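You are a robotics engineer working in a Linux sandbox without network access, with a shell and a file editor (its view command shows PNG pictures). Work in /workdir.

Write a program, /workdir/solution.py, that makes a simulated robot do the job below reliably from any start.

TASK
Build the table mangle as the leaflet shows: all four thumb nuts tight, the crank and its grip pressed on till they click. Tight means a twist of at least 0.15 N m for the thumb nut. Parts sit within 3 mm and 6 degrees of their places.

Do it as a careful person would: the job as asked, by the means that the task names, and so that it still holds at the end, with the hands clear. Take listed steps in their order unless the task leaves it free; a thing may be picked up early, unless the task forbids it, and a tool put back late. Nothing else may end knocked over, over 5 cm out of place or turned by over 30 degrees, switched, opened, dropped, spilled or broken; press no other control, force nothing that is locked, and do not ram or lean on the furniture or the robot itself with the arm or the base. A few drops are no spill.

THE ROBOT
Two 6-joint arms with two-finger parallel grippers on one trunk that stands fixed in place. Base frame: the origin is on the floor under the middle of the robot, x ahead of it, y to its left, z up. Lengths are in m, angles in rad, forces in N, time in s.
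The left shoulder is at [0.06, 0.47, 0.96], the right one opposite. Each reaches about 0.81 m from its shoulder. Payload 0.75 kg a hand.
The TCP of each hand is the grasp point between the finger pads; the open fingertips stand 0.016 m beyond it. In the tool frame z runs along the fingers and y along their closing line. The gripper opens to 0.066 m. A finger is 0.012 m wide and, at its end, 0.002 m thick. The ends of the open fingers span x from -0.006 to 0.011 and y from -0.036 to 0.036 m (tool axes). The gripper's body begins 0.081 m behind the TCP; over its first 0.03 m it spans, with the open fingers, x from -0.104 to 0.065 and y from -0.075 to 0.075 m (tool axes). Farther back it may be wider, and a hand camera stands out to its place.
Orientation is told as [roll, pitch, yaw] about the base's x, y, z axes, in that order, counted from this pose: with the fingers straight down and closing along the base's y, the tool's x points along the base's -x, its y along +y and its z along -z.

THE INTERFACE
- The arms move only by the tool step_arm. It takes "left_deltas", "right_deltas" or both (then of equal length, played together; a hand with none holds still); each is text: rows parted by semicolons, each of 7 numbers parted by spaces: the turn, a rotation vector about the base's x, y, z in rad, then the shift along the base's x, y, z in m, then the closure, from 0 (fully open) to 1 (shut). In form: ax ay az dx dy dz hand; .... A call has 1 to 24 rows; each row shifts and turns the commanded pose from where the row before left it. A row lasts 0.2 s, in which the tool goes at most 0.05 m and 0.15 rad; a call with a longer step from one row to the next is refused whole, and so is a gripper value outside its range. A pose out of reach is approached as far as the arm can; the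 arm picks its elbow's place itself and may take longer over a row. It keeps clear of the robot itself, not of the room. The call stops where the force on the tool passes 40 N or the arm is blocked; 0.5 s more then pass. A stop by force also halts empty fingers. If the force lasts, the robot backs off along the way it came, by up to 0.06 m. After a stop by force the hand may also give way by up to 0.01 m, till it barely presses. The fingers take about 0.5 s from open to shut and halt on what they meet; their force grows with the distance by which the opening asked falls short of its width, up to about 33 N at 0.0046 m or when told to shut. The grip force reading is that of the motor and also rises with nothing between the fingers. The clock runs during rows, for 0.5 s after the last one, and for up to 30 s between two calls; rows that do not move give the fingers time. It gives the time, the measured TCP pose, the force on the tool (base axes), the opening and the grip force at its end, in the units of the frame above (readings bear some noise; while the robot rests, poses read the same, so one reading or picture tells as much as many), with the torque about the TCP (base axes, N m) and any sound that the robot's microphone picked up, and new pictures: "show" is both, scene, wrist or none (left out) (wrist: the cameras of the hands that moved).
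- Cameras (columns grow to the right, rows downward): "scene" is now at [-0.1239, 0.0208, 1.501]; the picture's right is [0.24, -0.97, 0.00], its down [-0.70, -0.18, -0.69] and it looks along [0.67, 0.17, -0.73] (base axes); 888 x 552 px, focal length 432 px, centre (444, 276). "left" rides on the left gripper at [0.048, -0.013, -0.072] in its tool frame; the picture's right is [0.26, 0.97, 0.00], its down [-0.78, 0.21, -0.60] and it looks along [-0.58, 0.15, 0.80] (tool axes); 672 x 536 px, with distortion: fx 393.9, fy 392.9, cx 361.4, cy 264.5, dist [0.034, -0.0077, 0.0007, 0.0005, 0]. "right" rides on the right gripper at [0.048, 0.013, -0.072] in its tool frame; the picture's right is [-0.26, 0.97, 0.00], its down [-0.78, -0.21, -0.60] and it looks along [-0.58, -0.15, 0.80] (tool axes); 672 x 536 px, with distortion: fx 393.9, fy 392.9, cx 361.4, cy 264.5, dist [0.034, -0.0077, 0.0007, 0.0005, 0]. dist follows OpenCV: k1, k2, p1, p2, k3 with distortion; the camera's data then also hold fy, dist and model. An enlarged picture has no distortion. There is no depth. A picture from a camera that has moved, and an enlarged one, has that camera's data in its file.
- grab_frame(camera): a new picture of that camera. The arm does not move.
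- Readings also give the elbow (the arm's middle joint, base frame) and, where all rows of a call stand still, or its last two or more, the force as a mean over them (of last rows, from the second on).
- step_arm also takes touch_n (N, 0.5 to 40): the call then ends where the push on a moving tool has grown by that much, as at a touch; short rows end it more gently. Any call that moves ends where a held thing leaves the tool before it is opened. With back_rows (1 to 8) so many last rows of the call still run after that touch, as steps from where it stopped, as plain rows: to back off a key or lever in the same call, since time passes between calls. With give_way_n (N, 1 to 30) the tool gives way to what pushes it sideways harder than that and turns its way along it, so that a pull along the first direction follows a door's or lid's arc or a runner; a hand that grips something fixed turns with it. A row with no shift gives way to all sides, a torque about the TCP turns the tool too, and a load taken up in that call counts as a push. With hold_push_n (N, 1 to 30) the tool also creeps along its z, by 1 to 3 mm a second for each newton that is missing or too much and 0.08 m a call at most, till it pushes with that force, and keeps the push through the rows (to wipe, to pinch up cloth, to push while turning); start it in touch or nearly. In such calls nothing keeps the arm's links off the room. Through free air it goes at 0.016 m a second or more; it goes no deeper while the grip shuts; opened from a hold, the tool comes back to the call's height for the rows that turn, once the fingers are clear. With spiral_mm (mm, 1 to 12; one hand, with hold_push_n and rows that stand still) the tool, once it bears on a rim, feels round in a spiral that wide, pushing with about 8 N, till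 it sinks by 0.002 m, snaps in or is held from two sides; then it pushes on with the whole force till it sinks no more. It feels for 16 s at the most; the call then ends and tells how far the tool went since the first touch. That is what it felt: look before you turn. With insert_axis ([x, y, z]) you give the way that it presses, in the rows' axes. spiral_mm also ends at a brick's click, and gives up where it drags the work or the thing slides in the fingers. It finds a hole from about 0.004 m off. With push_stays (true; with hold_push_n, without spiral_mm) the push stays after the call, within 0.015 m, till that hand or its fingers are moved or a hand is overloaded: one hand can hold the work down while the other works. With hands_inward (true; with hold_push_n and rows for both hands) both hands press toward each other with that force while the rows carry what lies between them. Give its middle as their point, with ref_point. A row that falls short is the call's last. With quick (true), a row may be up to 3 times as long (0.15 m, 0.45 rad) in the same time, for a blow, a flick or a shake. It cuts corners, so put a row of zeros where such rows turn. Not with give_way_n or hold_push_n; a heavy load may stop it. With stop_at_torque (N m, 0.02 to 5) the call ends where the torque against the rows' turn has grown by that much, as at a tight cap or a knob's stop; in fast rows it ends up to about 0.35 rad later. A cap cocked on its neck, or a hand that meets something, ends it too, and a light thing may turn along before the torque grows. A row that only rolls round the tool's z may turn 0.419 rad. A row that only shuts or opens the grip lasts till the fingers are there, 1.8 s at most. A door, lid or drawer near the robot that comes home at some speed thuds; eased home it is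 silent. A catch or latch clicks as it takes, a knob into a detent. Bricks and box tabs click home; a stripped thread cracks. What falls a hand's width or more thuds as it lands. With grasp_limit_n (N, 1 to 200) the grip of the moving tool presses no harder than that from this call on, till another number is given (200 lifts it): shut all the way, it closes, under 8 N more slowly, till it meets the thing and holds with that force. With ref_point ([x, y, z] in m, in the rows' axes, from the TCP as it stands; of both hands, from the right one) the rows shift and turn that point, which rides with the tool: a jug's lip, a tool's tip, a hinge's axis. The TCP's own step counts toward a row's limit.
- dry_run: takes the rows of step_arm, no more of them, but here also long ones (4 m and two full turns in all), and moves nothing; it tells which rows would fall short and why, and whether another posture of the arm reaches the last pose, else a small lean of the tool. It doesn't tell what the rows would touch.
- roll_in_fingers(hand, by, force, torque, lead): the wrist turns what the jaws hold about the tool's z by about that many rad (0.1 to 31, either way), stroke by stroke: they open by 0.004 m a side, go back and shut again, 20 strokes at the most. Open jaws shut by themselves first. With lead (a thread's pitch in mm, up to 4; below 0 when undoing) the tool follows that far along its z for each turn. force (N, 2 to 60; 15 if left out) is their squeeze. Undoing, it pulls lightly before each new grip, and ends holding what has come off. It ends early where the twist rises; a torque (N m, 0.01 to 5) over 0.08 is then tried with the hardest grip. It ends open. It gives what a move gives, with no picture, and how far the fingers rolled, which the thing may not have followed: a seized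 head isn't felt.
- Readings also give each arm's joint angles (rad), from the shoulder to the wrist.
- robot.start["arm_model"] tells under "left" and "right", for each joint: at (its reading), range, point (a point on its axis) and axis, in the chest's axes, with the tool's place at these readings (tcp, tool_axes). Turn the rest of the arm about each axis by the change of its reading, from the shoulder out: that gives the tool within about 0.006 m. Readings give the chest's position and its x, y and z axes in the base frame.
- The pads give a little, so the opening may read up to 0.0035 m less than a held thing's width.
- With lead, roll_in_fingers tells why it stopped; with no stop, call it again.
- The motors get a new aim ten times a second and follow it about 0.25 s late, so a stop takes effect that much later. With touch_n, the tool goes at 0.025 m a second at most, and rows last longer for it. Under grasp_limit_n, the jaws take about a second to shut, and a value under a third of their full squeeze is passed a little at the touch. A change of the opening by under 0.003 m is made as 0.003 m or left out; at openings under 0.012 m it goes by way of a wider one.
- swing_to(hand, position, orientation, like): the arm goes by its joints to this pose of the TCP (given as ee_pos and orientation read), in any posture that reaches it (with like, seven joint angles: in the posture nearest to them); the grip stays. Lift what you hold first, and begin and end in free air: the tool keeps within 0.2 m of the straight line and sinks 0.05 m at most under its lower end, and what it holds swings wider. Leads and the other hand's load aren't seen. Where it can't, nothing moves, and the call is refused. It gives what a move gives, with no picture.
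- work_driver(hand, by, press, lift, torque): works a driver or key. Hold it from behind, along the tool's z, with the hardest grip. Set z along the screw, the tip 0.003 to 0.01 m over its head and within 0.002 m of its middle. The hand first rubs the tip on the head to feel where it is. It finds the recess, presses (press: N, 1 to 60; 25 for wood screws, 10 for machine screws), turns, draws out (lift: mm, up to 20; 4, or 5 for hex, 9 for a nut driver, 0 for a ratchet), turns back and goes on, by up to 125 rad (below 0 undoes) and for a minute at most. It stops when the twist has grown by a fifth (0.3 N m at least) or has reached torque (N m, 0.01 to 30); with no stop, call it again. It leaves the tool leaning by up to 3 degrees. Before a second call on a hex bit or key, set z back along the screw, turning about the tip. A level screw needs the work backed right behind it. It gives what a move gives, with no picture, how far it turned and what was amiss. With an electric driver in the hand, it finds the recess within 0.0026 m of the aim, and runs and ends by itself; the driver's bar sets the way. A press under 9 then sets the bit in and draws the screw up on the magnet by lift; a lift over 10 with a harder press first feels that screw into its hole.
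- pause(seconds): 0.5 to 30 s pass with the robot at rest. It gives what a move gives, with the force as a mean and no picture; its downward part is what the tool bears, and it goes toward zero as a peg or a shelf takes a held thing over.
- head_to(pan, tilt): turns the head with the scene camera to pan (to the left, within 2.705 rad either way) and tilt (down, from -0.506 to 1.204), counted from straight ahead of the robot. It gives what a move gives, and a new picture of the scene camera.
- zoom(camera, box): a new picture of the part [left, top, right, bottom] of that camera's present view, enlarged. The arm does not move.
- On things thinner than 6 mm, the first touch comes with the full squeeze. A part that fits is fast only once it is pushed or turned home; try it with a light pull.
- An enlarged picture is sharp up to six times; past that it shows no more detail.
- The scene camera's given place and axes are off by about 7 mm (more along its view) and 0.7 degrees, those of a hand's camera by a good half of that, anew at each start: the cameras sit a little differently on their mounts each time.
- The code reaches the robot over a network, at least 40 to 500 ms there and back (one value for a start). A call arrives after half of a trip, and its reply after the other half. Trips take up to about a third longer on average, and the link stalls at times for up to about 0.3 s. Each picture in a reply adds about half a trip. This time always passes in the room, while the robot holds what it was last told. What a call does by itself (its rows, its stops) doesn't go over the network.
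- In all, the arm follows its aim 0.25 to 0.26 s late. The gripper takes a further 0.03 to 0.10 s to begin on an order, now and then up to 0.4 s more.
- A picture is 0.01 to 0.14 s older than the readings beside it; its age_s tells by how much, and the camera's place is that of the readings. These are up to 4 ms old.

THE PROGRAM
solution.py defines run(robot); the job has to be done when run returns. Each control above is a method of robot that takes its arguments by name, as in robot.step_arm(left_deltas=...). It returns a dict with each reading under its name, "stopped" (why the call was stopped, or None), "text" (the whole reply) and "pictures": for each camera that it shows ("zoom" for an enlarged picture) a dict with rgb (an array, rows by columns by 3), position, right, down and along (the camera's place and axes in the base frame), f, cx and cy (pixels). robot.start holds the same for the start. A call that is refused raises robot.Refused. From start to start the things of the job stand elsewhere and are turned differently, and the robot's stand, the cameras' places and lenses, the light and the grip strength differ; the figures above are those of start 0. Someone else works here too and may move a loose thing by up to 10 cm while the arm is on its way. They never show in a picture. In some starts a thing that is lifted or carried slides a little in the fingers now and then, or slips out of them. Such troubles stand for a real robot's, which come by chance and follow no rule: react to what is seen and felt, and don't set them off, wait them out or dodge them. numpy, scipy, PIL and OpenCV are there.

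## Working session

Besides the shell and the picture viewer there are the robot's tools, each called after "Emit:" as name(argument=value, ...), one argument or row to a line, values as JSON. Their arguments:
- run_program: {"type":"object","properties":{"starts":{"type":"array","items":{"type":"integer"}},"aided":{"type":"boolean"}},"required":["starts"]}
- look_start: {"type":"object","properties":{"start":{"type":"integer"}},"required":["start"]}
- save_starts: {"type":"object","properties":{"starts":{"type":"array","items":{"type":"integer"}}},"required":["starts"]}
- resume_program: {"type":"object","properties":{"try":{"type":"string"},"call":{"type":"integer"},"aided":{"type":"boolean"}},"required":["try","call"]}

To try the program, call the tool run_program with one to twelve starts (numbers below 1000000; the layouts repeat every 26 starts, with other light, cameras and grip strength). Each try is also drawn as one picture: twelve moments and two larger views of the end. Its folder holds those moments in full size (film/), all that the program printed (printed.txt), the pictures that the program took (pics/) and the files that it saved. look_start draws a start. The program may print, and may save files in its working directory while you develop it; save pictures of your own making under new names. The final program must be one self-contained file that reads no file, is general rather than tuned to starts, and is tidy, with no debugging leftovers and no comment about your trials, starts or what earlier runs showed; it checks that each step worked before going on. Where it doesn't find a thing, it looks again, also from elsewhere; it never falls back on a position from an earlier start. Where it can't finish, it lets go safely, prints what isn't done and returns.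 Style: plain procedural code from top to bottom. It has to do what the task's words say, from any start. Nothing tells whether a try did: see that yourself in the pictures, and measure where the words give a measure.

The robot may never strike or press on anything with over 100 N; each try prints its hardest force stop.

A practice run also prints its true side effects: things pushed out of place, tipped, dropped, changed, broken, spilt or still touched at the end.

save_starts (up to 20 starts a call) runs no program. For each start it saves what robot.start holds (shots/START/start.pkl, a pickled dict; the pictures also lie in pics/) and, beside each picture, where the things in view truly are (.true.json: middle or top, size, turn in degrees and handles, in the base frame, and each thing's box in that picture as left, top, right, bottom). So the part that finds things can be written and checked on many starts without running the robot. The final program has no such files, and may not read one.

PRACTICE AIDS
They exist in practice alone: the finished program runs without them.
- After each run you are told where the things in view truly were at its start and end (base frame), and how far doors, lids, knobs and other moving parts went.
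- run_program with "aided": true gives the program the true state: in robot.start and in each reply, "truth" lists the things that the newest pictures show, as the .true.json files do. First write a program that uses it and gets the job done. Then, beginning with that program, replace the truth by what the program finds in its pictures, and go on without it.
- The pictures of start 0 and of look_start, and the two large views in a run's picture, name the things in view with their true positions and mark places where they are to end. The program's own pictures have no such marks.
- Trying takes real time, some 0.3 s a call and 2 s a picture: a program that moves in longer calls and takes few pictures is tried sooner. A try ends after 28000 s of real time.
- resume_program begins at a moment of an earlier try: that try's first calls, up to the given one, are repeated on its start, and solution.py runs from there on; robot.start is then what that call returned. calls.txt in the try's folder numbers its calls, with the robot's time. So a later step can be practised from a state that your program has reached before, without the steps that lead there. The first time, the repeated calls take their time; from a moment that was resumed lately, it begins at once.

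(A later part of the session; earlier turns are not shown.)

```bash
cd /workdir && cat src/70_survey.py
```

```text
# ---------------------------------------------------------------- getting to know the bench

PARKED = {"left": np.array([-1.0, -0.45, 2.0, 0, 1.5, 0]), "right": np.array([-0.15, -0.45, 2.0, 0, 1.5, 0])}
BENCH_HEIGHT = 0.75


def park(cell, hand):
    if np.abs(hand["q"] - PARKED[hand["side"]]).max() > 0.15:
        travel(cell, hand, PARKED[hand["side"]])


def other_hand(cell, hand):
    return cell["hands"]["left" if hand["side"] == "right" else "right"]


def corners_of(x, y, z):
    return np.array([(a, b, c) for a in x for b in y for c in z]) * MM


def find_bench(cell):
    """Finds the board in the head's picture and makes the middle of the base the origin."""
    view = view_of(take_readings(cell, cell["robot"].grab_frame(camera="scene"))["pictures"]["scene"])
    bench = [thing_at(name, np.eye(4)) for name in ("board", "holders", "base")]
    aim, fits = on_level(view, view["centre"], BENCH_HEIGHT), []
    for x in (-0.2, -0.1, 0, 0.1, 0.2):
        for y in (-0.12, 0, 0.12):
            guess = dict(view, pose=pose(-aim - [x, y, 0]) @ view["told"], rides=True)
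            fits.append(search(guess, bench, rig={"pivot": guess["pose"][:3, 3], "cov": spread((45, 45, 15), 0.7)}, count=2))
    fit = max(fits, key=lambda fit: fit["score"] * min(1.0, fit["counts"].sum() / 300))
    if fit["score"] < 0.35:
        return False
    found = fit["views"][0]["pose"]
    cell["origin"] = view["told"][:3, 3] - found[:3, 3]
    cell["scene"] = {"pose": found, "f": view["f"], "centre": view["centre"], "size": view["valid"].shape[::-1], "fix": found @ inverse(view["told"])}
    cell["things"], cell["mounted"]["base", 0] = bench, bench[2]
    for hand in cell["hands"].values():
        hand["shoulder"] = hand["shoulder"] - cell["origin"]
        hand["read"] = pose(-cell["origin"]) @ hand["read"]
    return True


def board_views(cell):
    """Three enlarged pictures of the board, with both arms out of the way."""
    for hand in cell["hands"].values():
        park(cell, hand)
    views = [dict(scene_view(cell, corners_of((-245, 125), y, (0, 30))), rides=True) for y in ((120, 395), (-140, 200), (-395, -120))]
    fit = match(views, fixed(cell["things"]), screens_of(cell), {"pivot": views[0]["pose"][:3, 3], "cov": spread(5, 0.4)}, (10, 6, 4))
    cell["scene"].update(pose=fit["lift"] @ cell["scene"]["pose"], fix=fit["lift"] @ cell["scene"]["fix"])
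    return [dict(view, rides=False) for view in fit["views"]]


def survey(cell):
    """Looks over the board from the head, forgets the loose parts that are gone and finds those that are missing."""
    views = board_views(cell)
    for thing in [thing for thing in cell["things"] if thing["name"] in KINDS and not thing.get("mounted") and not thing.get("rides")]:
        fit = match(views, [thing], without(cell["things"], thing) + screens_of(cell), None, (4,), gap=3.0)
        if fit["counts"][0] > 40 and fit["score"] < 0.25:
            cell["things"] = without(cell["things"], thing)
    for _ in range(2):
        find_parts(cell, views, screens_of(cell))


def mangle_view(cell, y):
    """A picture from the head of a stretch of the mangle. Where the mangle has slid as a whole, that is noted."""
    base, built = cell["mounted"]["base", 0], [thing for thing in cell["things"] if thing.get("mounted") or thing["name"] == "base"]
    view = scene_view(cell, carry(base["pose"], corners_of((-60, 60), y, (0, 150))))
    rig = {"pivot": base["pose"][:3, 3], "cov": spread((5, 5, 0.01), (0.01, 0.01, 1.5))}
    fit = search(dict(view, rides=True), fixed(built), screens_of(cell) + without(cell["things"], *built), rig)
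    if fit["score"] > 0.35 and norm(fit["steps"][0] * [1, 1, 1, 0, 0, 0.1]) > 1.5 * MM:
        for thing in built:
            thing["pose"] = inverse(fit["lift"]) @ thing["pose"]
    return view


def inspect(cell, parts):
    """Looks from the head at how parts sit in the mangle, with both arms out of the way."""
    for hand in cell["hands"].values():
        park(cell, hand)
    views = [dict(mangle_view(cell, y), rides=True) for y in ((-150, 0), (0, 115))]
    things = parts + fixed(without(cell["things"], *parts))
    fit = match(views, things, screens_of(cell), {"pivot": views[0]["pose"][:3, 3], "cov": spread(1.5, 0.1)}, (10, 6, 4))
    for part, found, score, count in zip(parts, fit["things"], fit["scores"], fit["counts"]):
        if count > 30:
            part.update(pose=found["pose"] if score > 0.28 else part["pose"], score=max(score, part["score"]))


def from_above(hand, point, spin):
    """Orientations of the tool for looking down at a point, rolled by about spin, each with its cost."""
    outward = unit((point - hand["shoulder"]) * [1, 1, 0])
    turns = [(turn(np.cross(outward, Z) * lean) @ turn_between(X, outward) @ FINGERS_DOWN @ turn((spin + roll) * Z), roll)
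             for lean, roll in product(np.arange(-20, 61, 10) * DEG, np.arange(-30, 31, 15) * DEG)]
    return [(R, abs(roll) + 2 * angle_between(R @ hand["mount"][:3, 2], -Z) ** 2) for R, roll in turns]


def scout(cell, hand, point, distance, turns):
    """A view of a place from a hand's camera, in the cheapest orientation that has room. None if there is none."""
    obstacles, camera = cell["things"] + screens_of(cell)[:3], hand["mount"]
    options = [(pose(point - R @ (camera[:3, 3] + distance * camera[:3, 2]), R), cost) for R, cost in turns]
    for cost, T in sorted(((cost + posture_cost(hand, T, 0), T) for T, cost in options), key=lambda option: option[0]):
        if cost < NEVER / 2 and room_at(hand, T, OPENING, obstacles, 0.02) >= 0.02:
            park(cell, other_hand(cell, hand))
            travel(cell, hand, reachable(hand, T))
            if hand["closure"] > 0.05:
                set_fingers(cell, hand, OPENING)
            if hand["mount score"] < 0.8:
                calibrate_mount(cell, hand)
            view = look(cell, hand)
            return view and dict(view, screens=screens_of(cell, hand)[3:] + fixed_fingers(hand))
    return None


def views_round(cell, point, distance):
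    """Views of a place from three sides, by the nearer hand."""
    hand = min(cell["hands"].values(), key=lambda hand: norm(point - hand["shoulder"]))
    return list(filter(None, [scout(cell, hand, point, distance, from_above(hand, point, spin)) for spin in (1.3, 0, -1.3)]))


def search_bench(cell, name):
    """Looks for a part from the head, then with the hands all over the bench."""
    survey(cell)
    for x, y in ((60, 300), (60, -300), (-150, 290), (-150, -290), (0, 0), (-170, 0), (190, 300), (190, -300)):
        if not loose_parts(cell, name):
            find_parts(cell, views_round(cell, np.array([x, y, 0]) * MM, 0.3), screens_of(cell)[:3], [name])


def study(cell, part):
    """Finds anew, from close by and from several sides, what lies where a doubtful part was thought to be."""
    name, point = part["name"], middle_of(part)
    views = views_round(cell, point, 0.16 + 1.5 * part["shape"]["radius"])
    forget(cell, part)
    known = loose_parts(cell, name)
    find_parts(cell, views, screens_of(cell)[:3], [name])
    near = [thing for thing in without(loose_parts(cell, name), *known) if norm(middle_of(thing) - point) < 0.04]
    for thing in near:
        thing.update(studied=True, failed=part.get("failed", []), patience=part.get("patience", 2))
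    if not near and views:
        cell["blanks"].append((name, point))
    elif not views:
        cell["things"].append(dict(part, studied=True))


def loose_parts(cell, name):
    return [thing for thing in cell["things"] if thing["name"] == name and not thing.get("mounted")]


def set_up(robot):
    """Finds the bench and the parts, and lets both hands learn where they truly are."""
    cell = {"robot": robot, "origin": np.zeros(3), "chest": np.array(robot.start["chest position"]), "things": [], "mounted": {}, "sounds": "",
            "blanks": [], "hands": {side: new_hand(side, robot.start) for side in ("left", "right")}}
    for side, hand in cell["hands"].items():
        raised = hand["q"] - [0, 0.2, 0, 0, 0, 0]
        follow(cell, hand, joint_line(hand, hand["q"], raised) + joint_line(hand, raised, PARKED[side]))
    pan, tilt = robot.start["head pan, tilt"]
    for turn_by, nod in ((0, 0), (0.15, 0.1), (-0.15, 0.1), (0, -0.15)):
        if turn_by or nod:
            robot.head_to(pan=pan + turn_by, tilt=min(tilt + nod, 1.2))
        if find_bench(cell):
            survey(cell)
            for hand, y in ((cell["hands"]["right"], -0.25), (cell["hands"]["left"], 0.27)):
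                points = [(np.array([x, y, 0]), spin) for x, spin in ((-0.12, 0), (0.02, 1.2), (0.02, -1.2))]
                views = [scout(cell, hand, point, 0.33, from_above(hand, point, spin)) for point, spin in points]
                find_parts(cell, list(filter(None, views)), screens_of(cell)[:3])
            return cell
    return None
```

```bash
cd /workdir && cat src/80_handle.py src/85_mount.py
```

```text
# ---------------------------------------------------------------- taking and leaving parts

def obstacles_for(cell, hand):
    return without(cell["things"], hand["held"]) + screens_of(cell)[:3]


def forget(cell, part):
    cell["things"] = without(cell["things"], part)


def confirm(cell, hand, part):
    """Looks at a loose part from close by. False if it doesn't lie as it was thought to."""
    before = part["pose"]
    part["cov"] = LEANING if part["leaning"] else RESTING
    view = look(cell, hand, [part])
    if view is None:
        return False
    screens = screens_of(cell, hand) + fixed_fingers(hand)
    if part["shape"]["radius"] < 0.05:
        others = without(cell["things"], part) + screens
        view = with_masks(view, others)
        rating = fitted([view], part, others)["rating"]
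        for rival in identify(view, part["name"], project(view, middle_of(part))[0], others, rating < 0.45)[:1]:
            if rival["rating"] > max(0.3, rating + (0.12 if part.get("studied") else 0.04)) and gap_to(rival, [t for t in others if t["name"] in KINDS], MM) > -3 * MM:
                part.update(pose=rival["pose"], leaning=rival["leaning"], cov=LEANING if rival["leaning"] else RESTING, score=1.0, studied=False)
                rating = rival["rating"]
        part.update(rating=rating, score=part["score"] * (rating > 0.2))
    if part["score"] < 0.3:
        forget(cell, part)
        find_parts(cell, [view], screens)
        return False
    return norm(middle_of(part) - carry(before, part["shape"]["middle"])) < 8 * MM and norm(turn_vector(part["pose"][:3, :3] @ before[:3, :3].T)) < 12 * DEG


def pinched(hand, part, grasp):
    """The part's pose in the tool's frame once the fingers have centred and squared it."""
    T = inverse(tool(hand)) @ part["pose"]
    middle, line, axis = carry(T @ grasp, TIP), T[:3, :3] @ grasp[:3, 1], T[:3, :3] @ KINDS[part["name"]].get("axis", grasp[:3, 1])
    squared = turn_between(axis, unit(axis * [1, 0, 1])) if abs(axis[1]) < 0.5 else turn_between(line, Y)
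    return nudge(np.r_[0, -middle[1], 0, turn_vector(squared)], middle) @ T


def holds(hand):
    return hand["width"] > max(0.6 * hand["pinch"] - 2 * MM, 0.4 * MM) or hand["pinch"] < 4 * MM


def let_go(cell, hand, width):
    part = hand["held"]
    relax(cell, hand)
    if part:
        hand["held"], part["rides"] = None, False
    set_fingers(cell, hand, width)


def withdraw(cell, hand, distance=HOVER):
    glide(cell, hand, backed(tool(hand), 12 * MM), 5 * MM)
    glide(cell, hand, backed(tool(hand), distance - 12 * MM), 12 * MM)


def reach_for(cell, hand, part, grasp, width):
    """Brings the open fingers round a part. False if the part isn't as it was thought to be."""
    park(cell, other_hand(cell, hand))
    set_fingers(cell, hand, OPENING)
    for _ in range(2):
        q = reachable(hand, backed(part["pose"] @ grasp, HOVER))
        if q is None or not travel(cell, hand, q):
            return False
        if norm(rig_of(hand)["cov"].diagonal()[:3]) < (9 * MM) ** 2:
            break
        look(cell, hand)
    if not (look(cell, hand, [part]) if part.get("mounted") or part.pop("astray", False) else confirm(cell, hand, part)):
        return False
    opening, room = opening_for(hand, part["pose"] @ grasp, width, obstacles_for(cell, hand))
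    if room < 0.5 * MM:
        return False
    set_fingers(cell, hand, opening)
    for distance in (16 * MM, 0):
        glide(cell, hand, backed(part["pose"] @ grasp, distance), 6 * MM)
        for _ in range(3):
            if not look(cell, hand, [part]) or part["score"] < 0.25 and part["count"] > 30:
                withdraw(cell, hand, HOVER - distance)
                return False
            goal, loose = backed(part["pose"] @ grasp, distance), tool(hand)[:3, 2] if distance else tool(hand)[:3, 1] * 0.5
            miss = norm(misfit(hand, goal, TIP, 0.02, loose)[1])
            if miss > 1.0 * MM:
                settle(cell, hand, goal, 0.8 * MM, TIP, 0.02, loose)
            if miss < 3 * MM:
                break
    return True


def pick(cell, part, route):
    """Takes a part as the route says and lifts it. False if that didn't work."""
    hand, grasp, width = route["hand"], route["grasp"], route["width"]
    part.setdefault("failed", []).append((grasp, list(cell["hands"]).index(hand["side"])))
    if not reach_for(cell, hand, part, grasp, width):
        return False
    opening = hand["width"]
    hand.update(pinch=width, grasp=pinched(hand, part, grasp))
    set_fingers(cell, hand, 0.0)
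    if not holds(hand) or hand["width"] > width + 3 * MM:
        let_go(cell, hand, opening)
        withdraw(cell, hand)
        return False
    R = block_diag(*[tool(hand)[:3, :3]] * 2)
    hand["held"] = part
    if not part["leaning"] and middle_of(part)[2] < 0.08 and lift_for(cell, part) <= HOVER:
        part["lay"] = part["pose"]
    part.update(rides=True, failed=[], leaning=False, best=0.6, cov=R @ spread((1.2, 0.5, 1.2), (2.5, 3, 1.5)) @ R.T)
    carry_along(hand)
    glide(cell, hand, pose(lift_for(cell, part) * Z) @ tool(hand), 6 * MM)
    return still_held(cell, hand)


def still_held(cell, hand, focus=()):
    """Looks at what the hand holds. If it has slipped out, the hand opens and the part counts as missing."""
    part = hand["held"]
    part["cov"] = part["cov"] + slip_of(hand, 0.7, 1.2)
    if holds(hand):
        look(cell, hand, focus)
        if holds(hand) and (hand["pinch"] > 4 * MM or part.get("score", 1) > 0.25):
            return True
    hand["held"] = None
    forget(cell, part)
    set_fingers(cell, hand, min(OPENING, hand["pinch"] + 10 * MM))
    return False


def put_down(cell, hand, rest):
    """Leaves the held part at a resting pose."""
    part = hand["held"]

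    def target(height):
        return pose(height * Z) @ rest @ inverse(hand["grasp"])

    q = reachable(hand, target(HOVER))
    if q is None or not travel(cell, hand, q) or not still_held(cell, hand):
        return
    glide(cell, hand, target(8 * MM))
    if not still_held(cell, hand):
        return
    settle(cell, hand, target(5 * MM), 1.5 * MM)
    glide(cell, hand, target(-1.5 * MM), 3 * MM, contact=True)
    opening = opening_for(hand, tool(hand), hand["pinch"], obstacles_for(cell, hand))[0]
    let_go(cell, hand, opening)
    part.update(pose=pose((middle_of(part) - carry(rest, part["shape"]["middle"])) * [1, 1, 0]) @ rest, cov=RESTING, rating=1.0)
    withdraw(cell, hand)


def set_aside(cell, hand):
    """Lowers the held part onto a free spot, if need be just as it hangs, and lets go."""
    part, obstacles = hand["held"], obstacles_for(cell, hand)
    rests = [lowered(part["name"], yaw @ part["pose"][:3, :3], place) for place in free_spots(cell, part, obstacles) for yaw in spins(Z, 12)]
    rests = [pose(height * MM * Z) @ T for height in (0, 5, 12, 25) for T in rests + resting_poses(cell, part, obstacles)]
    for rest in rests:
        T = rest @ inverse(hand["grasp"])
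        if hand["held"] and posture_cost(hand, pose(HOVER * Z) @ T, 0) < NEVER and room_at(hand, T, hand["pinch"] + 6 * MM, obstacles) > LEAST_ROOM:
            put_down(cell, hand, rest)
    part.update(leaning=True, studied=False)


# ---------------------------------------------------------------- the leaflet's steps

# The part, the side (and the stud) it goes to, and the parts that guide it.
STEPS = (
    [("drip pan", 0, [("base", 0)])]
    + [("frame", side, [("base", 0)]) for side in BOTH]
    + [("lower bearing", side, [("frame", side)]) for side in BOTH]
    + [(name, 0, [("frame", -1), ("frame", 1)]) for name in ("drive roller", "top roller")]
    + [("upper bearing", side, [("frame", side)]) for side in BOTH]
    + [("buffer", side, [("frame", side), ("upper bearing", side)]) for side in BOTH]
    + [("top bar", 0, [("frame", -1), ("frame", 1)])]
    + [("thumb nut", (side, stud), [("frame", side), ("top bar", 0)]) for stud in (1, -1) for side in BOTH]
    + [("crank", 0, [("drive roller", 0)]), ("grip", 0, [("crank", 0)])])

# In mm: how high a part sits on the frames, how far over its seat it enters its guides, where it is
# lined up anew on the way in, and how far over its seat it may be let go, the hand having no room lower down.
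HEIGHTS = {"lower bearing": 36, "drive roller": 59.9, "top roller": 99.9, "upper bearing": 101.1, "buffer": 123.9, "top bar": 143}
DEPTHS = {"drip pan": 20, "frame": 20, "lower bearing": 107, "drive roller": 91, "top roller": 51, "upper bearing": 42, "buffer": 19,
          "top bar": 15, "thumb nut": 7.2, "crank": 18, "grip": 24.3}
HALTS = {"drip pan": [8], "drive roller": [24], "buffer": [11.5]}
SHORTS = {"lower bearing": (36, 44, 54, 0), "upper bearing": (0, 9, 13, 18), "thumb nut": (5.5,), "drip pan": (3,), "top roller": (3,)}
# These have play in their seats, so they are lined up once more just before they are let go.
CENTRED = ("drip pan", "top roller")
PINCH_FORCES = (4, 8, 12)


def seat_of(cell, step):
    """Where a step's part belongs, going by the parts that guide it, and the way out of that seat."""
    name, place, guides = step
    poses = [cell["mounted"][guide]["pose"] for guide in guides]
    if name in ("drip pan", "frame"):
        return poses[0] @ spot(0, 95 * place, 16.2), Z
    if name == "thumb nut":
        return poses[0] @ spot(24 * place[1], 0, 150.8), poses[0][:3, 2]
    if name == "crank":
        return crank_seat(cell), -poses[0][:3, 1]
    if name == "grip":
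        return pose(carry(poses[0], PIN * MM), turn_between(Y, poses[0][:3, 1])), -poses[0][:3, 1]
    if place:
        return poses[0] @ spot(0, 0, HEIGHTS[name]), poses[0][:3, 2]
    right, left = (carry(T, 145 * MM * Z) for T in poses)
    return pose((right + left) / 2 * [1, 1, 0] + (16.2 + HEIGHTS[name]) * MM * Z, turn_between(Y, unit((left - right) * [1, 1, 0]))), Z


def goals_of(cell, step):
    """The poses in which a step's part may be let go. The crank may go on at a swing, but only held by its hub."""
    name, depth = step[0], DEPTHS[step[0]]
    seat, way = seat_of(cell, step)
    turns = KINDS[name]["same"] + ([turn(np.pi * Z) @ R for R in KINDS[name]["same"]] if name == "top roller" else [])
    turns = [(R, 0) for R in turns] + [(turn(side * swing * DEG * Y), 1 + swing / 120) for side in BOTH for swing in range(15, 140, 15) if name == "crank"]
    return [{"pose": pose(way * short * MM) @ seat @ pose(R=R), "way": way, "travel": (depth - short + 25) * MM, "cost": cost + 0.04 * short,
             "short": short * MM, "turn": pose(R=R), "width": 20 * MM * (name == "crank")} for R, cost in turns for short in SHORTS.get(name, [0])]


def height_over(cell, step, part):
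    seat, way = seat_of(cell, step)
    return (part["pose"][:3, 3] - seat[:3, 3]) @ way


def aim_for(cell, hand, step, goal, height):
    """The tool's pose that puts the held part so high over its seat."""
    seat, way = seat_of(cell, step)
    return pose(way * height + goal.get("dither", 0)) @ seat @ goal["turn"] @ inverse(hand["grasp"])


def guides_of(cell, step):
    return [cell["mounted"][guide] for guide in step[2]]


def loosen(guides, factor=1.0):
    """Takes it that mounted parts may have moved within their play."""
    for guide in guides:
        guide["cov"] = play_of(guide) * factor ** 2


def line_up(cell, hand, step, goal, height, tolerance, attempts):
    """Brings the held part in line with its seat, so high over it. False if the part is lost."""
    lever = np.clip(hand["held"]["shape"]["radius"], 0.03, 0.1)
    for attempt in range(attempts):
        target, mouth, way = aim_for(cell, hand, step, goal, height), hand["grasp"][:3, 3], seat_of(cell, step)[1]
        if norm(misfit(hand, target, mouth, lever, way)[1]) < tolerance + attempt * 0.12 * MM + 0.004 * lever:
            break
        settle(cell, hand, target, 0.8 * tolerance + 0.003 * lever, mouth, lever, way)
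        if not still_held(cell, hand, guides_of(cell, step)):
            return False
    return True


def offer(cell, hand, step, goal):
    """Brings the held part to just outside its seat's mouth. False if the part is lost."""
    for gap, tolerance in ((12, 4), (3, 0.6)):
        height = (DEPTHS[step[0]] + gap) * MM
        glide(cell, hand, aim_for(cell, hand, step, goal, height), 6 * MM)
        if not still_held(cell, hand, guides_of(cell, step)) or not line_up(cell, hand, step, goal, height, tolerance * MM, 6):
            return False
    return True


def off_line(cell, step, part):
    """How far the part's mouth lies to the side of the way into its seat."""
    seat, way = seat_of(cell, step)
    return norm(np.cross(part["pose"][:3, 3] - seat[:3, 3], way))


def rub(cell, hand, step, goal, height, radius):
    """Circles the held part round its aim while it bears lightly on a rim, so that it finds the mouth."""
    way, T = seat_of(cell, step)[1], aim_for(cell, hand, step, goal, height)
    shifts = [turn(way * 4 * np.pi * share) @ unit(np.cross(way, X)) * radius * min(1, 3 * share, 8 - 8 * share) for share in np.linspace(0, 1, 21)]
    trace(cell, hand, [pose(shift) @ T for shift in shifts], contact=True)


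def slide_to(cell, hand, step, goal, height):
    """Slides the held part in to a height. Where it catches, it is circled, or eased off and tried a little to one side."""
    part, way = hand["held"], seat_of(cell, step)[1]
    pace = 2.5 * MM if height > (DEPTHS[step[0]] - 8) * MM or step[0] in PUSH_FITS else 5 * MM
    for attempt in range(4):
        now = height_over(cell, step, part)
        if attempt % 2:
            rub(cell, hand, step, goal, now - 2.5 * MM, (1 + 0.5 * attempt) * MM)
        elif attempt:
            goal["tries"] = goal.get("tries", 0) + 1
            goal["dither"] = turn(way * 2.4 * goal["tries"]) @ unit(np.cross(way, X)) * min(0.4 * goal["tries"], 1.2) * MM
            glide(cell, hand, pose(way * 3 * MM) @ tool(hand), 2.5 * MM, contact=True)
            if not still_held(cell, hand, guides_of(cell, step)) or not line_up(cell, hand, step, goal, now + 2.5 * MM, 0.6 * MM, 3):
                return False
        glide(cell, hand, aim_for(cell, hand, step, goal, max(height, now - 10 * MM) - attempt * MM if attempt else height), pace, contact=True)
        if attempt and height_over(cell, step, part) < now - 6 * MM and now - 10 * MM > height:
            glide(cell, hand, aim_for(cell, hand, step, goal, height), pace, contact=True)
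        relax(cell, hand)
        if step[0] == "grip":
            loosen(guides_of(cell, step), 1.5)
        if not still_held(cell, hand, guides_of(cell, step)):
            return False
        in_line = off_line(cell, step, part) < (1.3 if step[0] == "thumb nut" else 4.5) * MM
        if height_over(cell, step, part) < height + 4 * MM and in_line or "snap" in cell["sounds"]:
            return True
    return False


def slide_in(cell, hand, step, goal):
    """Slides the held part from its seat's mouth to where it is to be let go. False if it catches."""
    name, halts = step[0], [halt * MM for halt in HALTS.get(step[0], [])]
    entry, end = (DEPTHS[name] - 10, MM) if name in PUSH_FITS else (DEPTHS[name] - 7, goal["short"] - 1.5 * MM * (name not in CENTRED))
    for height in [h for h in [entry * MM] + halts if h > end] + [end]:
        if not slide_to(cell, hand, step, goal, height):
            return bool(hand["held"]) and name in PUSH_FITS + ("buffer",) and height_over(cell, step, hand["held"]) < (6 if name == "buffer" else 9) * MM
        if height in halts and not line_up(cell, hand, step, goal, height, 0.9 * MM, 2):
            return False
    if name == "thumb nut":
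        orbit(cell, hand, hand["held"], 0.7, MM)
    if name in PUSH_FITS:
        press(cell, hand, seat_of(cell, step)[1], hand["grasp"][:3, 3], PINCH_FORCES)
    return name not in CENTRED or line_up(cell, hand, step, goal, end, 0.45 * MM, 6)


def insert(cell, hand, step, goal):
    """Takes the held part to its seat and into it. False if it is lost or doesn't go in."""
    part, guides, depth = hand["held"], guides_of(cell, step), DEPTHS[step[0]]
    cell["sounds"] = ""
    loosen(guides)
    q = reachable(hand, aim_for(cell, hand, step, goal, (depth + 25) * MM))
    if q is None or not travel(cell, hand, q) or not still_held(cell, hand, guides):
        return False
    for _ in range(2):
        if not offer(cell, hand, step, goal):
            return False
        if slide_in(cell, hand, step, goal):
            return True
        if hand["held"]:
            glide(cell, hand, pose(seat_of(cell, step)[1] * ((depth + 12) * MM - height_over(cell, step, part))) @ tool(hand), 5 * MM)
        loosen(guides, 2.0 if step[0] == "grip" else 1.0)
        if not hand["held"] or not still_held(cell, hand, guides):
            return False
    return False


def misplacement(cell, step, part):
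    """The shift and the angle between a part and its seat."""
    seat, name = seat_of(cell, step)[0], step[0]
    seat = seat @ pose(R=turn(swing_of(part) * Y)) if name == "crank" else seat
    turns = [np.eye(3)] + [turn(np.pi * Z)] * (name == "top roller")
    return middle_of(part) - carry(seat, part["shape"]["middle"]), min(turn_apart(name, part["pose"][:3, :3], seat[:3, :3] @ R) for R in turns)


def seated(cell, step, part):
    """Whether a part that was let go sits well enough to go on. Pan and top roller have play, and are to lie in its middle."""
    (shift, angle), name = misplacement(cell, step, part), step[0]
    part["checks"] = part.get("checks", 0) + 1
    if name == "thumb nut":
        return norm(shift[:2]) < 2.5 * MM and shift[2] < 9 * MM and angle < 10 * DEG
    if name == "buffer":
        shift[2] = max(0.0, shift[2] - 4 * MM)
    if name in CENTRED and part["checks"] < 5 and (norm(shift[:2]) > 2.3 * MM if name == "drip pan" else abs(shift[1]) > 1.4 * MM):
        return False
    return name in PUSH_FITS or (norm(shift) < 2.5 * MM and angle < 5 * DEG if part["checks"] < 3 else norm(shift) < 4.5 * MM and angle < 8 * DEG)


def find_in_seat(cell, hand, step, part):
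    """Finds where on its way into the seat a part that was let go has stopped. False if the pictures don't show it there."""
    if part["name"] == "crank":
        find_swing(cell, part)
        return part["score"] > 0.25
    view, way = look(cell, hand, [part]), seat_of(cell, step)[1]
    if view and part["score"] < 0.5:
        others = without(cell["things"], part) + bodies(hand, T=tool(hand))[:2]
        fits = [search(view, [dict(part, pose=pose(way * height * MM) @ part["pose"])], others) for height in np.arange(4, DEPTHS[step[0]] + 4, 4)]
        best = max(fits, key=lambda fit: fit["score"])
        if best["score"] > max(0.45, part["score"] + 0.15):
            part.update(pose=best["things"][0]["pose"], score=best["score"])
    if part["name"] in LONG_PARTS or view is None or part["score"] < 0.35:
        inspect(cell, [part])
    return part["score"] > 0.25


def fit_part(cell, hand, step, goal):
    """Puts the held part into its seat, lets go and checks how it sits."""
    part, name = hand["held"], step[0]
    if not insert(cell, hand, step, goal):
        return False
    let_go(cell, hand, opening_for(hand, tool(hand), hand["pinch"], obstacles_for(cell, hand))[0])
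    seat, way = seat_of(cell, step)
    if name in CENTRED:
        part.update(pose=pose(misplacement(cell, step, part)[0] * [1, 1, 0]) @ seat, cov=spread((1.2, 1.5, 1), 0.8))
    elif name == "crank":
        part.update(swung(dict(part, pose=seat), swing_of(part)))
    else:
        part.update(pose=pose(way * 6 * MM * (name == "thumb nut")) @ seat, cov=spread(0.8, 0.8) + np.pad(np.outer(way, way), (0, 3)) * (2 * MM) ** 2)
    part["mounted"] = name in PUSH_FITS
    withdraw(cell, hand)
    found = find_in_seat(cell, hand, step, part)
    if name in PUSH_FITS:
        part["clicked"] = press_home(cell, part, 3 if found else 1)
    if name == "crank":
        find_swing(cell, part)
    if not found and not part.get("clicked"):
        forget(cell, part)
        return False
    part["mounted"] = seated(cell, step, part)
    if part["mounted"] and name == "thumb nut" and not screw_on(cell, part) and not screw_on(cell, part):
        part["mounted"] = height_over(cell, step, part) < 4.8 * MM
    if part["mounted"]:
        part["cov"] = play_of(part)
        cell["mounted"][step[:2]] = part
    part["astray"] = not part["mounted"]
    return part["mounted"]


def is_doubtful(part):
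    """Whether a loose part needs a closer look: it leans, showed poorly, or has eluded the fingers again and again."""
    misses = len(part.get("failed", []))
    if misses >= part.get("patience", 2):
        part.update(patience=misses + 2, studied=False, rating=0.0)
    return not part.get("studied") and not part.get("astray") and (part["leaning"] or part["rating"] < (0.4 if part["shape"]["radius"] < 0.05 else 0.3))


def do_step(cell, step):
    """Fetches a step's part and mounts it, trying again where something goes amiss."""
    name, setbacks = step[0], 0
    if name == "grip":
        hang_crank(cell, 10 * DEG)
    for _ in range(30):
        holder = next((hand for hand in cell["hands"].values() if hand["held"]), None)
        if not loose_parts(cell, name):
            search_bench(cell, name)
        parts = [holder["held"]] if holder else [part for part in loose_parts(cell, name) if part.get("astray")] or loose_parts(cell, name)
        routes = [(route, part) for part in parts for route in [plan(cell, part, goals_of(cell, step))] if route]
        route, part = min(routes, key=lambda option: option[0]["cost"] + option[1]["leaning"], default=(None, None))
        doubtful = [] if holder else [part for part in ([part] if route else parts) if is_doubtful(part)]
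        if doubtful:
            study(cell, doubtful[0])
        elif route and not holder:
            pick(cell, part, route)
        elif route and "turn" not in route["stop"]:
            put_down(cell, holder, route["stop"]["pose"])
        elif route and fit_part(cell, holder, step, route["stop"]):
            return True
        else:
            setbacks += 1
            if setbacks > 5:
                break
            if holder and holder["held"] and (not route or setbacks == 3):
                set_aside(cell, holder)
            elif not route and parts:
                study(cell, parts[setbacks % len(parts)])
    return False


def finish(cell):
    """Hangs the crank, goes back to nuts that didn't get tight and looks the mangle over. Gives what is amiss."""
    crank, parts = cell["mounted"]["crank", 0], [cell["mounted"][step[:2]] for step in STEPS[:-1]]
    forget(cell, cell["mounted"]["grip", 0])
    crank["shape"] = SHAPES["crank with grip"]
    find_swing(cell, crank)
    amiss = ["the crank doesn't hang down"] * (not hang_crank(cell, 3 * DEG))
    amiss += ["the %s didn't click" % name for name in PUSH_FITS if not cell["mounted"][name, 0]["clicked"]]
    amiss += ["a thumb nut isn't tight" for nut in parts if not nut.get("tight", True) and not screw_on(cell, nut)]
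    inspect(cell, parts)
    for step, part in zip(STEPS, parts):
        shift, angle = misplacement(cell, step, part)
        amiss += ["the %s seems to sit off its place" % step[0]] * bool(norm(shift) > 3 * MM or angle > 6 * DEG)
    return amiss
```

```bash
cd /workdir && cat src/40_find.py src/55_look.py
```

```text
# ---------------------------------------------------------------- finding loose parts

RESTING = spread((1.5, 1.5, 0.25), (0.4, 0.4, 4))
LEANING = spread(2.5, 6)
TEMPLATES = {}


def ramp(values, low, high):
    return np.clip((values - low) / (high - low), 0, 1)


def colour_masks(view, things):
    """How well each pixel has each of the parts' colours, judged against the wood of the board."""
    tones = np.log(cv2.GaussianBlur(view["rgb"], (0, 0), 1.0).astype(np.float32) + 8)
    warm = (tones[..., 0] - tones[..., 2] > 0.3) & (view["valid"] > 0)
    bare = warm & (silhouette(view, things[:1]) > silhouette(view, [t for t in things[1:] if t["name"] != "table"]))
    tones = tones - (np.median(tones[bare], axis=0) if bare.sum() > 2000 else [5.25, 5.05, 4.6])
    light, red, yellow = tones.mean(2), tones[..., 0] - tones[..., 1], tones[..., 1] - tones[..., 2]
    grey = ramp(yellow, -0.08, -0.22) * ramp(red - 0.4 * yellow, -0.2, -0.1) * ramp(red, 0.45, 0.3) * ramp(yellow, -0.75, -0.6)
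    return {"brass": ramp(yellow + 0.12 * light, 0.14, 0.34), "red": ramp(red, 0.35, 0.6) * ramp(yellow, 0.4, 0.2),
            "green": ramp(red, -0.28, -0.4) * ramp(yellow, -0.42, -0.3), "blue": ramp(yellow, -0.6, -0.8), "steel": grey,
            "cream": grey * ramp(light, -0.7, -0.3),
            "black": np.maximum(grey * ramp(light, -0.2, -0.6), ramp(light, -1.1, -1.6) * ramp(yellow, 0.45, 0.25) * ramp(np.abs(red), 0.5, 0.3))}


def sphere(count):
    k = np.arange(count) + 0.5
    z, a = 1 - 2 * k / count, k * np.pi * (3 - np.sqrt(5))
    return np.c_[np.sqrt(1 - z * z) * np.cos(a), np.sqrt(1 - z * z) * np.sin(a), z]


SIGHTS = sphere(200)


def template(name, sight):
    """80 edge points of a part as seen along one of the SIGHTS: place, normal, whether on the outline."""
    if (name, sight) not in TEMPLATES:
        model, R = SHAPES[name], turn_between(Z, SIGHTS[sight])
        view = {"pose": pose(model["middle"] - SIGHTS[sight] * model["radius"] * 15, R), "f": 1500.0,
                "centre": np.array([120.0, 120.0]), "valid": np.ones((240, 240), np.uint8)}
        points, normals, outline, _ = visible_edges(view, [thing_at(name, np.eye(4))], [], 4.0)
        inside = cv2.erode(silhouette(view, [thing_at(name, np.eye(4))]), np.ones((5, 5), np.uint8))
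        column, row = np.round(project(view, points)[0] + 2 * normals).astype(int).T
        rows = np.c_[points - model["middle"], normals @ R[:, :2].T, outline & (inside[row, column] == 0)]
        TEMPLATES[name, sight] = rows[np.linspace(0, len(rows) - 1, 80).astype(int)]
    return TEMPLATES[name, sight]


def on_level(view, pixel, height):
    eye, line = view["pose"][:3, 3], sight_line(view, pixel)
    return eye + line * (height - eye[2]) / min(line[2], -0.05)


def likely_turns(view, name, centre, turns, count):
    """Of the given orientations, the few that best explain the picture near centre, with their pixels."""
    half, slack, (pixel, depth) = 27, 14, project(view, centre)
    scale = 24 * depth / (view["f"] * SHAPES[name]["radius"])
    size = 2 * (half + slack) + 1
    warp = np.c_[scale * np.eye(2), half + slack - scale * pixel]
    image = smoothed(view, max(0.7, round(0.5 / scale, 1)))
    image, mask, free = (cv2.warpAffine(a, warp, (size, size), borderMode=cv2.BORDER_REPLICATE)
                         for a in (image, view["colours"][KINDS[name]["colour"]], view["free"]))
    mask = cv2.GaussianBlur(mask, (0, 0), 1.3)
    fields = np.stack(edge_fields(image, 0.8) + [-0.2 * cv2.Sobel(mask, -1, 1, 0), -0.2 * cv2.Sobel(mask, -1, 0, 1)]) * free
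    windows = np.lib.stride_tricks.sliding_window_view(fields, (2 * slack + 1,) * 2, axis=(1, 2)).reshape(-1, (2 * slack + 1) ** 2)
    turns = np.array(turns)
    rows = np.array([template(name, sight) for sight in np.argmax(unit(centre - view["pose"][:3, 3]) @ turns @ SIGHTS.T, axis=1)])
    points = centre + rows[..., :3] @ turns.transpose(0, 2, 1)
    pixels = project(view, points)[0]
    nx, ny = np.moveaxis(unit(project(view, points + 1e-4 * rows[..., 3:6] @ turns.transpose(0, 2, 1))[0] - pixels), 2, 0)
    column, row = np.moveaxis(np.clip(np.round((pixels - pixel) * scale).astype(int) + half, 0, 2 * half), 2, 0)
    outline = rows[..., 6] / np.maximum(rows[..., 6].mean(1, keepdims=True), 0.2)
    weights = np.stack([nx * nx - ny * ny, 2 * nx * ny, nx * outline, ny * outline], axis=2).astype(np.float32)
    cells = (row * (2 * half + 1) + column)[..., None] + np.arange(4) * (2 * half + 1) ** 2
    values = csr_matrix((weights.ravel(), cells.ravel(), np.arange(len(turns) + 1) * 320), (len(turns), len(windows))) @ windows / 80
    best, found = values.max(1), []
    for k in np.argsort(-best)[:40 * count]:
        if len(found) < count and best[k] > 0.8 * best.max() and all(turn_apart(name, turns[k], R) > 25 * DEG for R, _ in found):
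            shift = np.array(divmod(values[k].argmax(), 2 * slack + 1))[::-1] - slack
            found.append((turns[k], pixel + shift / scale))
    return found


def come_to_rest(view, thing, supports):
    """Slides a thing along the line of sight till it lies on something."""
    line, corners = unit(middle_of(thing) - view["pose"][:3, 3]), carry(thing["pose"], thing["shape"]["corners"])
    line = line / -min(line[2], -0.2)
    lowest = pose(line * (corners[:, 2].min() + 10 * MM)) @ thing["pose"]
    low, high = 0.0, 0.0
    while high < 40 * MM and gap_to(dict(thing, pose=pose(-line * high) @ lowest), supports, MM) < -0.7 * MM:
        low, high = high, high + 2.5 * MM
    for _ in range(4 if high else 0):
        half = (low + high) / 2
        low, high = (half, high) if gap_to(dict(thing, pose=pose(-line * half) @ lowest), supports, MM) < -0.7 * MM else (low, half)
    T = pose(-line * (high + 0.6 * MM * (high > 0))) @ lowest
    return dict(thing, pose=T)


def with_masks(view, things):
    """The view with its colour masks, and with the masks of where a loose part may show and where nothing else explains it."""
    things = things + view.get("screens", [])
    solid_things, zone = [t for t in things if t["name"] not in ("board", "table")], thing_at("table", np.eye(4))
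    free = view["valid"] > silhouette(view, [t for t in solid_things if t["name"] not in ("holders", "leaflet", "drip pan")])
    unexplained = silhouette(view, [zone, dict(zone, pose=spot(0, 0, 28))]) * view["valid"] > cv2.dilate(silhouette(view, solid_things), np.ones((5, 5), np.uint8))
    colours = {colour: mask.astype(np.float32) for colour, mask in colour_masks(view, things).items()}
    return dict(view, colours=colours, free=free.astype(np.float32), unexplained=unexplained)


def colour_fit(view, thing):
    """How well a thing's outline holds its colour, and what share of it shows."""
    inside, mask = silhouette(view, [thing]), view["colours"][KINDS[thing["name"]]["colour"]]
    reach = 1 + 2 * int(0.12 * np.sqrt(inside.sum()) + 1)
    shown, near = inside * view["free"], (cv2.dilate(inside, np.ones((reach, reach), np.uint8)) - inside) * view["free"]
    return (mask * shown).sum() / (shown.sum() + (mask * near).sum() + 1), min(1.0, shown.sum() / (0.7 * inside.sum() + 1))


def fitted(views, thing, things):
    """The thing matched to the views, with a rating of how well it explains them by its edges and by its colour."""
    reach = int(thing["shape"]["radius"] * 0.15 * views[0]["f"] / max(project(views[0], middle_of(thing))[1], 0.05))
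    fit = match(views, [thing], things, None, (max(5, reach), 6, 4), gap=3.0)
    agreement, shown = np.array([colour_fit(view, fit["things"][0]) for view in views]).T
    return dict(fit["things"][0], rating=float(fit["score"] * np.sqrt(agreement @ shown / (shown.sum() + 1e-6) * shown.max())) - 0.03 * thing["leaning"])


def identify(view, name, pixel, things, thorough):
    """The poses of a part of this kind that best explain the picture around a pixel, the best first."""
    kind, found = KINDS[name], []
    centre = on_level(view, pixel, min(SHAPES[name]["high"] - SHAPES[name]["low"]) / 2)
    for R, at in likely_turns(view, name, centre, lying_turns(name, 48), 4):
        thing = thing_at(name, centred(name, R, on_level(view, at, centre[2])), cov=spread((3, 3, 0.25), (0.4, 0.4, 8)), leaning=False)
        found.append(fitted([view], come_to_rest(view, thing, things), things))
    best = max(found, key=lambda thing: thing["rating"], default={"rating": 0})
    crowd = [t for t in things if t["name"] not in ("board", "table")]
    radius = SHAPES[name]["radius"]
    may_lean = found and radius < 0.05 and (abs(edge_distance(centre)) < radius or gap_to(best, crowd, 2 * MM) < 2 * MM)
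    if best["rating"] > 0.13 and (may_lean or thorough and best["rating"] < 0.4):
        turns = ([turn_between(kind["axis"], axis) for axis in sphere(400)] if "axis" in kind else
                 [yaw @ turn_between(down, -Z) for down in sphere(150) for yaw in spins(Z, 24)])
        for R, at in likely_turns(view, name, centre, turns, 5):
            thing = thing_at(name, centred(name, R, on_level(view, at, centre[2])), cov=spread(2, 10), leaning=True)
            for _ in range(2):
                thing = fitted([view], come_to_rest(view, thing, things), things)
            found.append(thing)
    return sorted(found, key=lambda thing: -thing["rating"])


def edge_distance(point):
    """How far within the board's outline a point lies."""
    board = SHAPES["board"]
    return float(np.min(np.r_[point[:2] - board["low"][:2], board["high"][:2] - point[:2]]))


def blobs(view, name, mask, count):
    """The pixels around which the mask has about as much of its colour as such a part shows."""
    model, distance = SHAPES[name], project(view, on_level(view, np.array(mask.shape[::-1]) / 2, 0))[1]
    size = model["radius"] * view["f"] / distance
    step = max(1, int(size / 8))
    density = cv2.GaussianBlur(cv2.blur(mask, (step, step))[::step, ::step], (0, 0), 0.45 * size / step, borderType=cv2.BORDER_CONSTANT)
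    sides = np.sort(model["high"] - model["low"])
    least = 0.1 * min(1.0, sides[0] * sides[2] / model["radius"] ** 2)
    rows, columns = np.nonzero((density == cv2.dilate(density, np.ones((7, 7), np.uint8))) & (density > least))
    peaks = [np.array([columns[k], rows[k]]) * float(step) for k in np.argsort(-density[rows, columns])[:count]]
    if model["radius"] > 0.03:
        _, _, boxes, _ = cv2.connectedComponentsWithStats(cv2.morphologyEx((mask > 0.5).astype(np.uint8), cv2.MORPH_CLOSE, np.ones((5, 5), np.uint8)))
        boxes = [box for box in boxes[1:] if 0.9 * size < np.hypot(box[2], box[3]) < 3 * size and box[4] > least * size ** 2]
        peaks = [box[:2] + box[2:4] / 2 for box in boxes[:count]] + peaks[:count - 2]
    return peaks


def missing(things):
    return [name for name, kind in KINDS.items() for _ in range(kind["count"] - sum(t["name"] == name for t in things))]


def candidates(view, name, things, count, thorough):
    """Poses in which a view may show parts of a kind: in their holders or, failing that, wherever their colour shows."""
    homes = [thing_at(name, home, cov=spread((1, 1, 0.25), (0.4, 0.4, 1.5)), leaning=False, at_home=True) for home in KINDS[name]["homes"]]
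    found = [fitted([view], thing, [t for t in things if t["name"] != "holders"]) for thing in homes
             if np.all(np.abs(project(view, middle_of(thing))[0] / view["valid"].shape[::-1] - 0.5) < 0.49)]
    if sum(thing["rating"] > 0.33 for thing in found) < count:
        for pixel in blobs(view, name, view["colours"][KINDS[name]["colour"]] * view["unexplained"], count + 3):
            found += identify(view, name, pixel, things + view.get("screens", []), thorough or SHAPES[name]["radius"] < 0.05)[:3]
    return [thing for thing in found if thing["rating"] > 0.18]


def find_parts(cell, views, screens, only=tuple(KINDS)):
    """Adds the parts that are missing and that the views show. Each pose has to fit all views that show its place."""
    things = cell["things"]
    for names in (("frame", "drive roller", "top roller", "top bar", "drip pan"),
                  ("buffer", "grip", "lower bearing", "upper bearing", "thumb nut", "crank")):
        found, names, new = [], [name for name in names if name in missing(things) and name in only], []
        masked = [with_masks(view, things + screens) for view in views] if names else []
        for view, name in product(masked, names):
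            for thing in candidates(view, name, things + screens, missing(things).count(name), len(only) == 1):
                others = [other for other in masked if norm((other["pose"] - view["pose"])[:3, 3]) > 0.02 and in_view(other, thing)]
                if others:
                    thing = fitted([view] + others, dict(thing, cov=spread(6, 8) if thing["leaning"] else RESTING), things + screens)
                found.append(dict(thing, rating=thing["rating"] * (1.2 if thing.get("at_home") else 1), cov=LEANING if thing["leaning"] else RESTING))
        for thing in sorted(found, key=lambda thing: -thing["rating"]):
            refuted = any(name == thing["name"] and norm(point - middle_of(thing)) < 0.025 for name, point in cell["blanks"])
            if thing["rating"] > (0.45 if refuted else 0.25) and thing["name"] in missing(things) \
                    and gap_to(thing, [t for t in things if t["name"] in KINDS], MM) > -3 * MM \
                    and all(norm(middle_of(thing) - middle_of(other)) > 15 * MM for other in new):
                new.append(thing)
                things.append(thing)


# ---------------------------------------------------------------- looking

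# A hand's camera sees too little of these, so the head looks at them too.
LONG_PARTS = ("drip pan", "drive roller", "top roller", "top bar")
PUSH_FITS = ("crank", "grip")
BASE_DRIFT = spread((0.06, 0.06, 0.002), (0.002, 0.002, 0.02))


def screens_of(cell, but=None):
    """What can stand in the way of a camera or a hand, apart from the parts and their holders."""
    arms = [dict(body, rides=False) for hand in cell["hands"].values() if hand is not but for body in bodies(hand)]
    return [thing_at("table", np.eye(4)), thing_at("leaflet", np.eye(4)), thing_at("platform", pose(cell["chest"] - cell["origin"]))] + arms


def fixed(things):
    return [{key: value for key, value in thing.items() if key != "cov"} for thing in things]


def among(thing, things):
    return any(thing is other for other in things)


def without(things, *these):
    return [thing for thing in things if not among(thing, these)]


def widened(item, factor):
    return dict(item, cov=item["cov"] * factor ** 2)


def fixed_fingers(hand):
    return [dict(body, rides=False) for body in bodies(hand, T=tool(hand))[:2]]


def hand_view(cell, hand):
    reply = take_readings(cell, cell["robot"].grab_frame(camera=hand["side"]))
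    return dict(view_of(reply["pictures"][hand["side"]]), pose=tool(hand) @ hand["mount"], rides=True)


def scene_view(cell, points, margin=12):
    """An enlarged picture from the head of the space around the points."""
    pixels = project(cell["scene"], points)[0]
    middle, half = (pixels.max(0) + pixels.min(0)) / 2, (pixels.max(0) - pixels.min(0)) / 2 + margin
    size = np.array(cell["scene"]["size"])
    half = size * np.clip((half / size).max(), 1 / 12, 0.5)
    middle = np.clip(middle, half, size - half)
    reply = take_readings(cell, cell["robot"].zoom(camera="scene", box=[int(round(v)) for v in (*(middle - half), *(middle + half))]))
    view = view_of(reply["pictures"]["zoom"])
    return dict(view, pose=cell["scene"]["fix"] @ view["told"])


def calibrate_mount(cell, hand):
    """Finds from the fingers' outlines how the camera truly sits on the hand. Edges within the dark fingers are hidden for the search."""
    view = dict(hand_view(cell, hand), pose=hand["mount"])
    fingers = [dict(body, rides=False) for body in bodies(hand, T=np.eye(4))[:2]]
    rig, light = {"pivot": hand["mount"][:3, 3], "cov": spread(4.5, 0.4)}, view["rgb"].max(2, keepdims=True)
    outlines = dict(view, rgb=np.maximum(light, np.uint8(0.55 * np.median(light[silhouette(view, fingers) == 0]))).repeat(3, 2), smooth={})
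    for seen in (view, outlines):
        fit = match([view], fingers, (), rig, (4, 4), search(seen, fingers, (), rig, count=6)["steps"])
        if fit["score"] > hand["mount score"]:
            hand.update({"mount": fit["views"][0]["pose"], "mount score": fit["score"]})


def slip_of(hand, shift, angle):
    """The covariance of the held part's step when it slides (mm) and pivots (degrees) between the pads."""
    R = tool(hand)[:3, :3]
    lever = np.eye(6)
    lever[:3, 3:] = np.cross(np.eye(3), middle_of(hand["held"]) - carry(tool(hand), TIP)).T
    lever = lever @ block_diag(R, R)
    return lever @ spread(shift * np.array([1, 0.06, 1]), angle * np.array([0.15, 1, 0.15])) @ lever.T


def evidence(fit):
    """How many more edge points of a fit found an edge than would by chance."""
    return fit["counts"].sum() * (fit["score"] - 0.25)


def find_held(view, hand, others):
    """The fit of the held part, searched for more widely where it shows less well than it did."""
    part = hand["held"]
    fit, prior = search(view, [part], others), part
    if fit["score"] < max(0.5, part["best"] - 0.07):
        slipped = dict(part, cov=part["cov"] + slip_of(hand, 8, 8))
        wide = scatter([view], slipped, others)
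        if wide["score"] > fit["score"] + 0.08 and evidence(wide) > evidence(fit) + 8:
            fit, prior = wide, slipped
    part["best"] = max(fit["score"], part["best"] - 0.02)
    return fit, prior


def look(cell, hand, focus=()):
    """Takes a picture and learns from it where the hand, what it holds and the things near it are.

    The things in focus are searched for one by one. Each thing's "score" and "count" then tell how
    well and how much of it the picture showed. Gives the view, or None if the bench wasn't recognised.
    """
    view, held, rig = hand_view(cell, hand), hand["held"], rig_of(hand)
    screens = screens_of(cell, hand) + [dict(body, margin=0.6 * MM) for body in bodies(hand, T=tool(hand))[:2]]
    things = [thing for thing in cell["things"] if thing is held or among(thing, focus) or in_view(view, thing)]
    priors, steps, in_hand = list(things), np.zeros((len(things) + 1, 6)), []
    for k, thing in enumerate(things):
        if thing is held:
            fit, priors[k] = find_held(view, hand, screens + without(things, held))
            steps[k + 1], in_hand = fit["steps"][1], fixed(fit["things"])
    marks = fixed(without(things, held))
    fit = search(view, marks, screens + in_hand, rig)
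    for factor in (2, 4):
        if fit["score"] < 0.36:
            wide = search(view, marks, screens + in_hand, widened(rig, factor), count=6)
            if wide["score"] > fit["score"] + max(0.06, 18 / (wide["counts"].sum() + 1)):
                fit = wide
                hand["cov"] *= factor ** 2 / (rig_of(hand)["cov"][0, 0] / rig["cov"][0, 0])
    if fit["score"] < 0.2 and fit["counts"].sum() > 120:
        return None
    steps[0], aligned = fit["steps"][0], dict(fit["views"][0], rides=False)
    for k, thing in enumerate(things):
        if among(thing, focus):
            others = [ridden(t, fit["lift"]) for t in screens + in_hand] + without(things, held, thing)
            steps[k + 1] = search(aligned, [thing], others)["steps"][1]
    watched = [t for t in things if t["name"] in LONG_PARTS and (t is held or among(t, focus) and not t.get("mounted"))
               or t["name"] in PUSH_FITS and (t is held and focus or t.get("mounted") and among(t, focus))][:1]
    views = [view] + [dict(scene_view(cell, carry(t["pose"], t["shape"]["corners"])), screens=bodies(hand, T=tool(hand))[2:]) for t in watched]
    fit = match(views, priors, screens, rig_of(hand), (12, 7, 4) if watched else (7, 4), steps)
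    learn_error(hand, fit["steps"][0], fit["covs"][0])
    for k, thing in enumerate(things):
        thing.update(score=fit["scores"][k], count=fit["counts"][k])
        if "cov" in thing and thing["count"] >= 15 and thing["score"] > 0.28:
            drift = BASE_DRIFT if thing["name"] == "base" else spread(0.15, 0.2 * min(1, 0.03 / thing["shape"]["radius"]))
            thing.update(pose=fit["things"][k]["pose"], cov=fit["covs"][k + 1] + drift)
            if thing is held:
                hand["grasp"] = inverse(tool(hand)) @ thing["pose"]
    return dict(fit["views"][0], rides=False)
```

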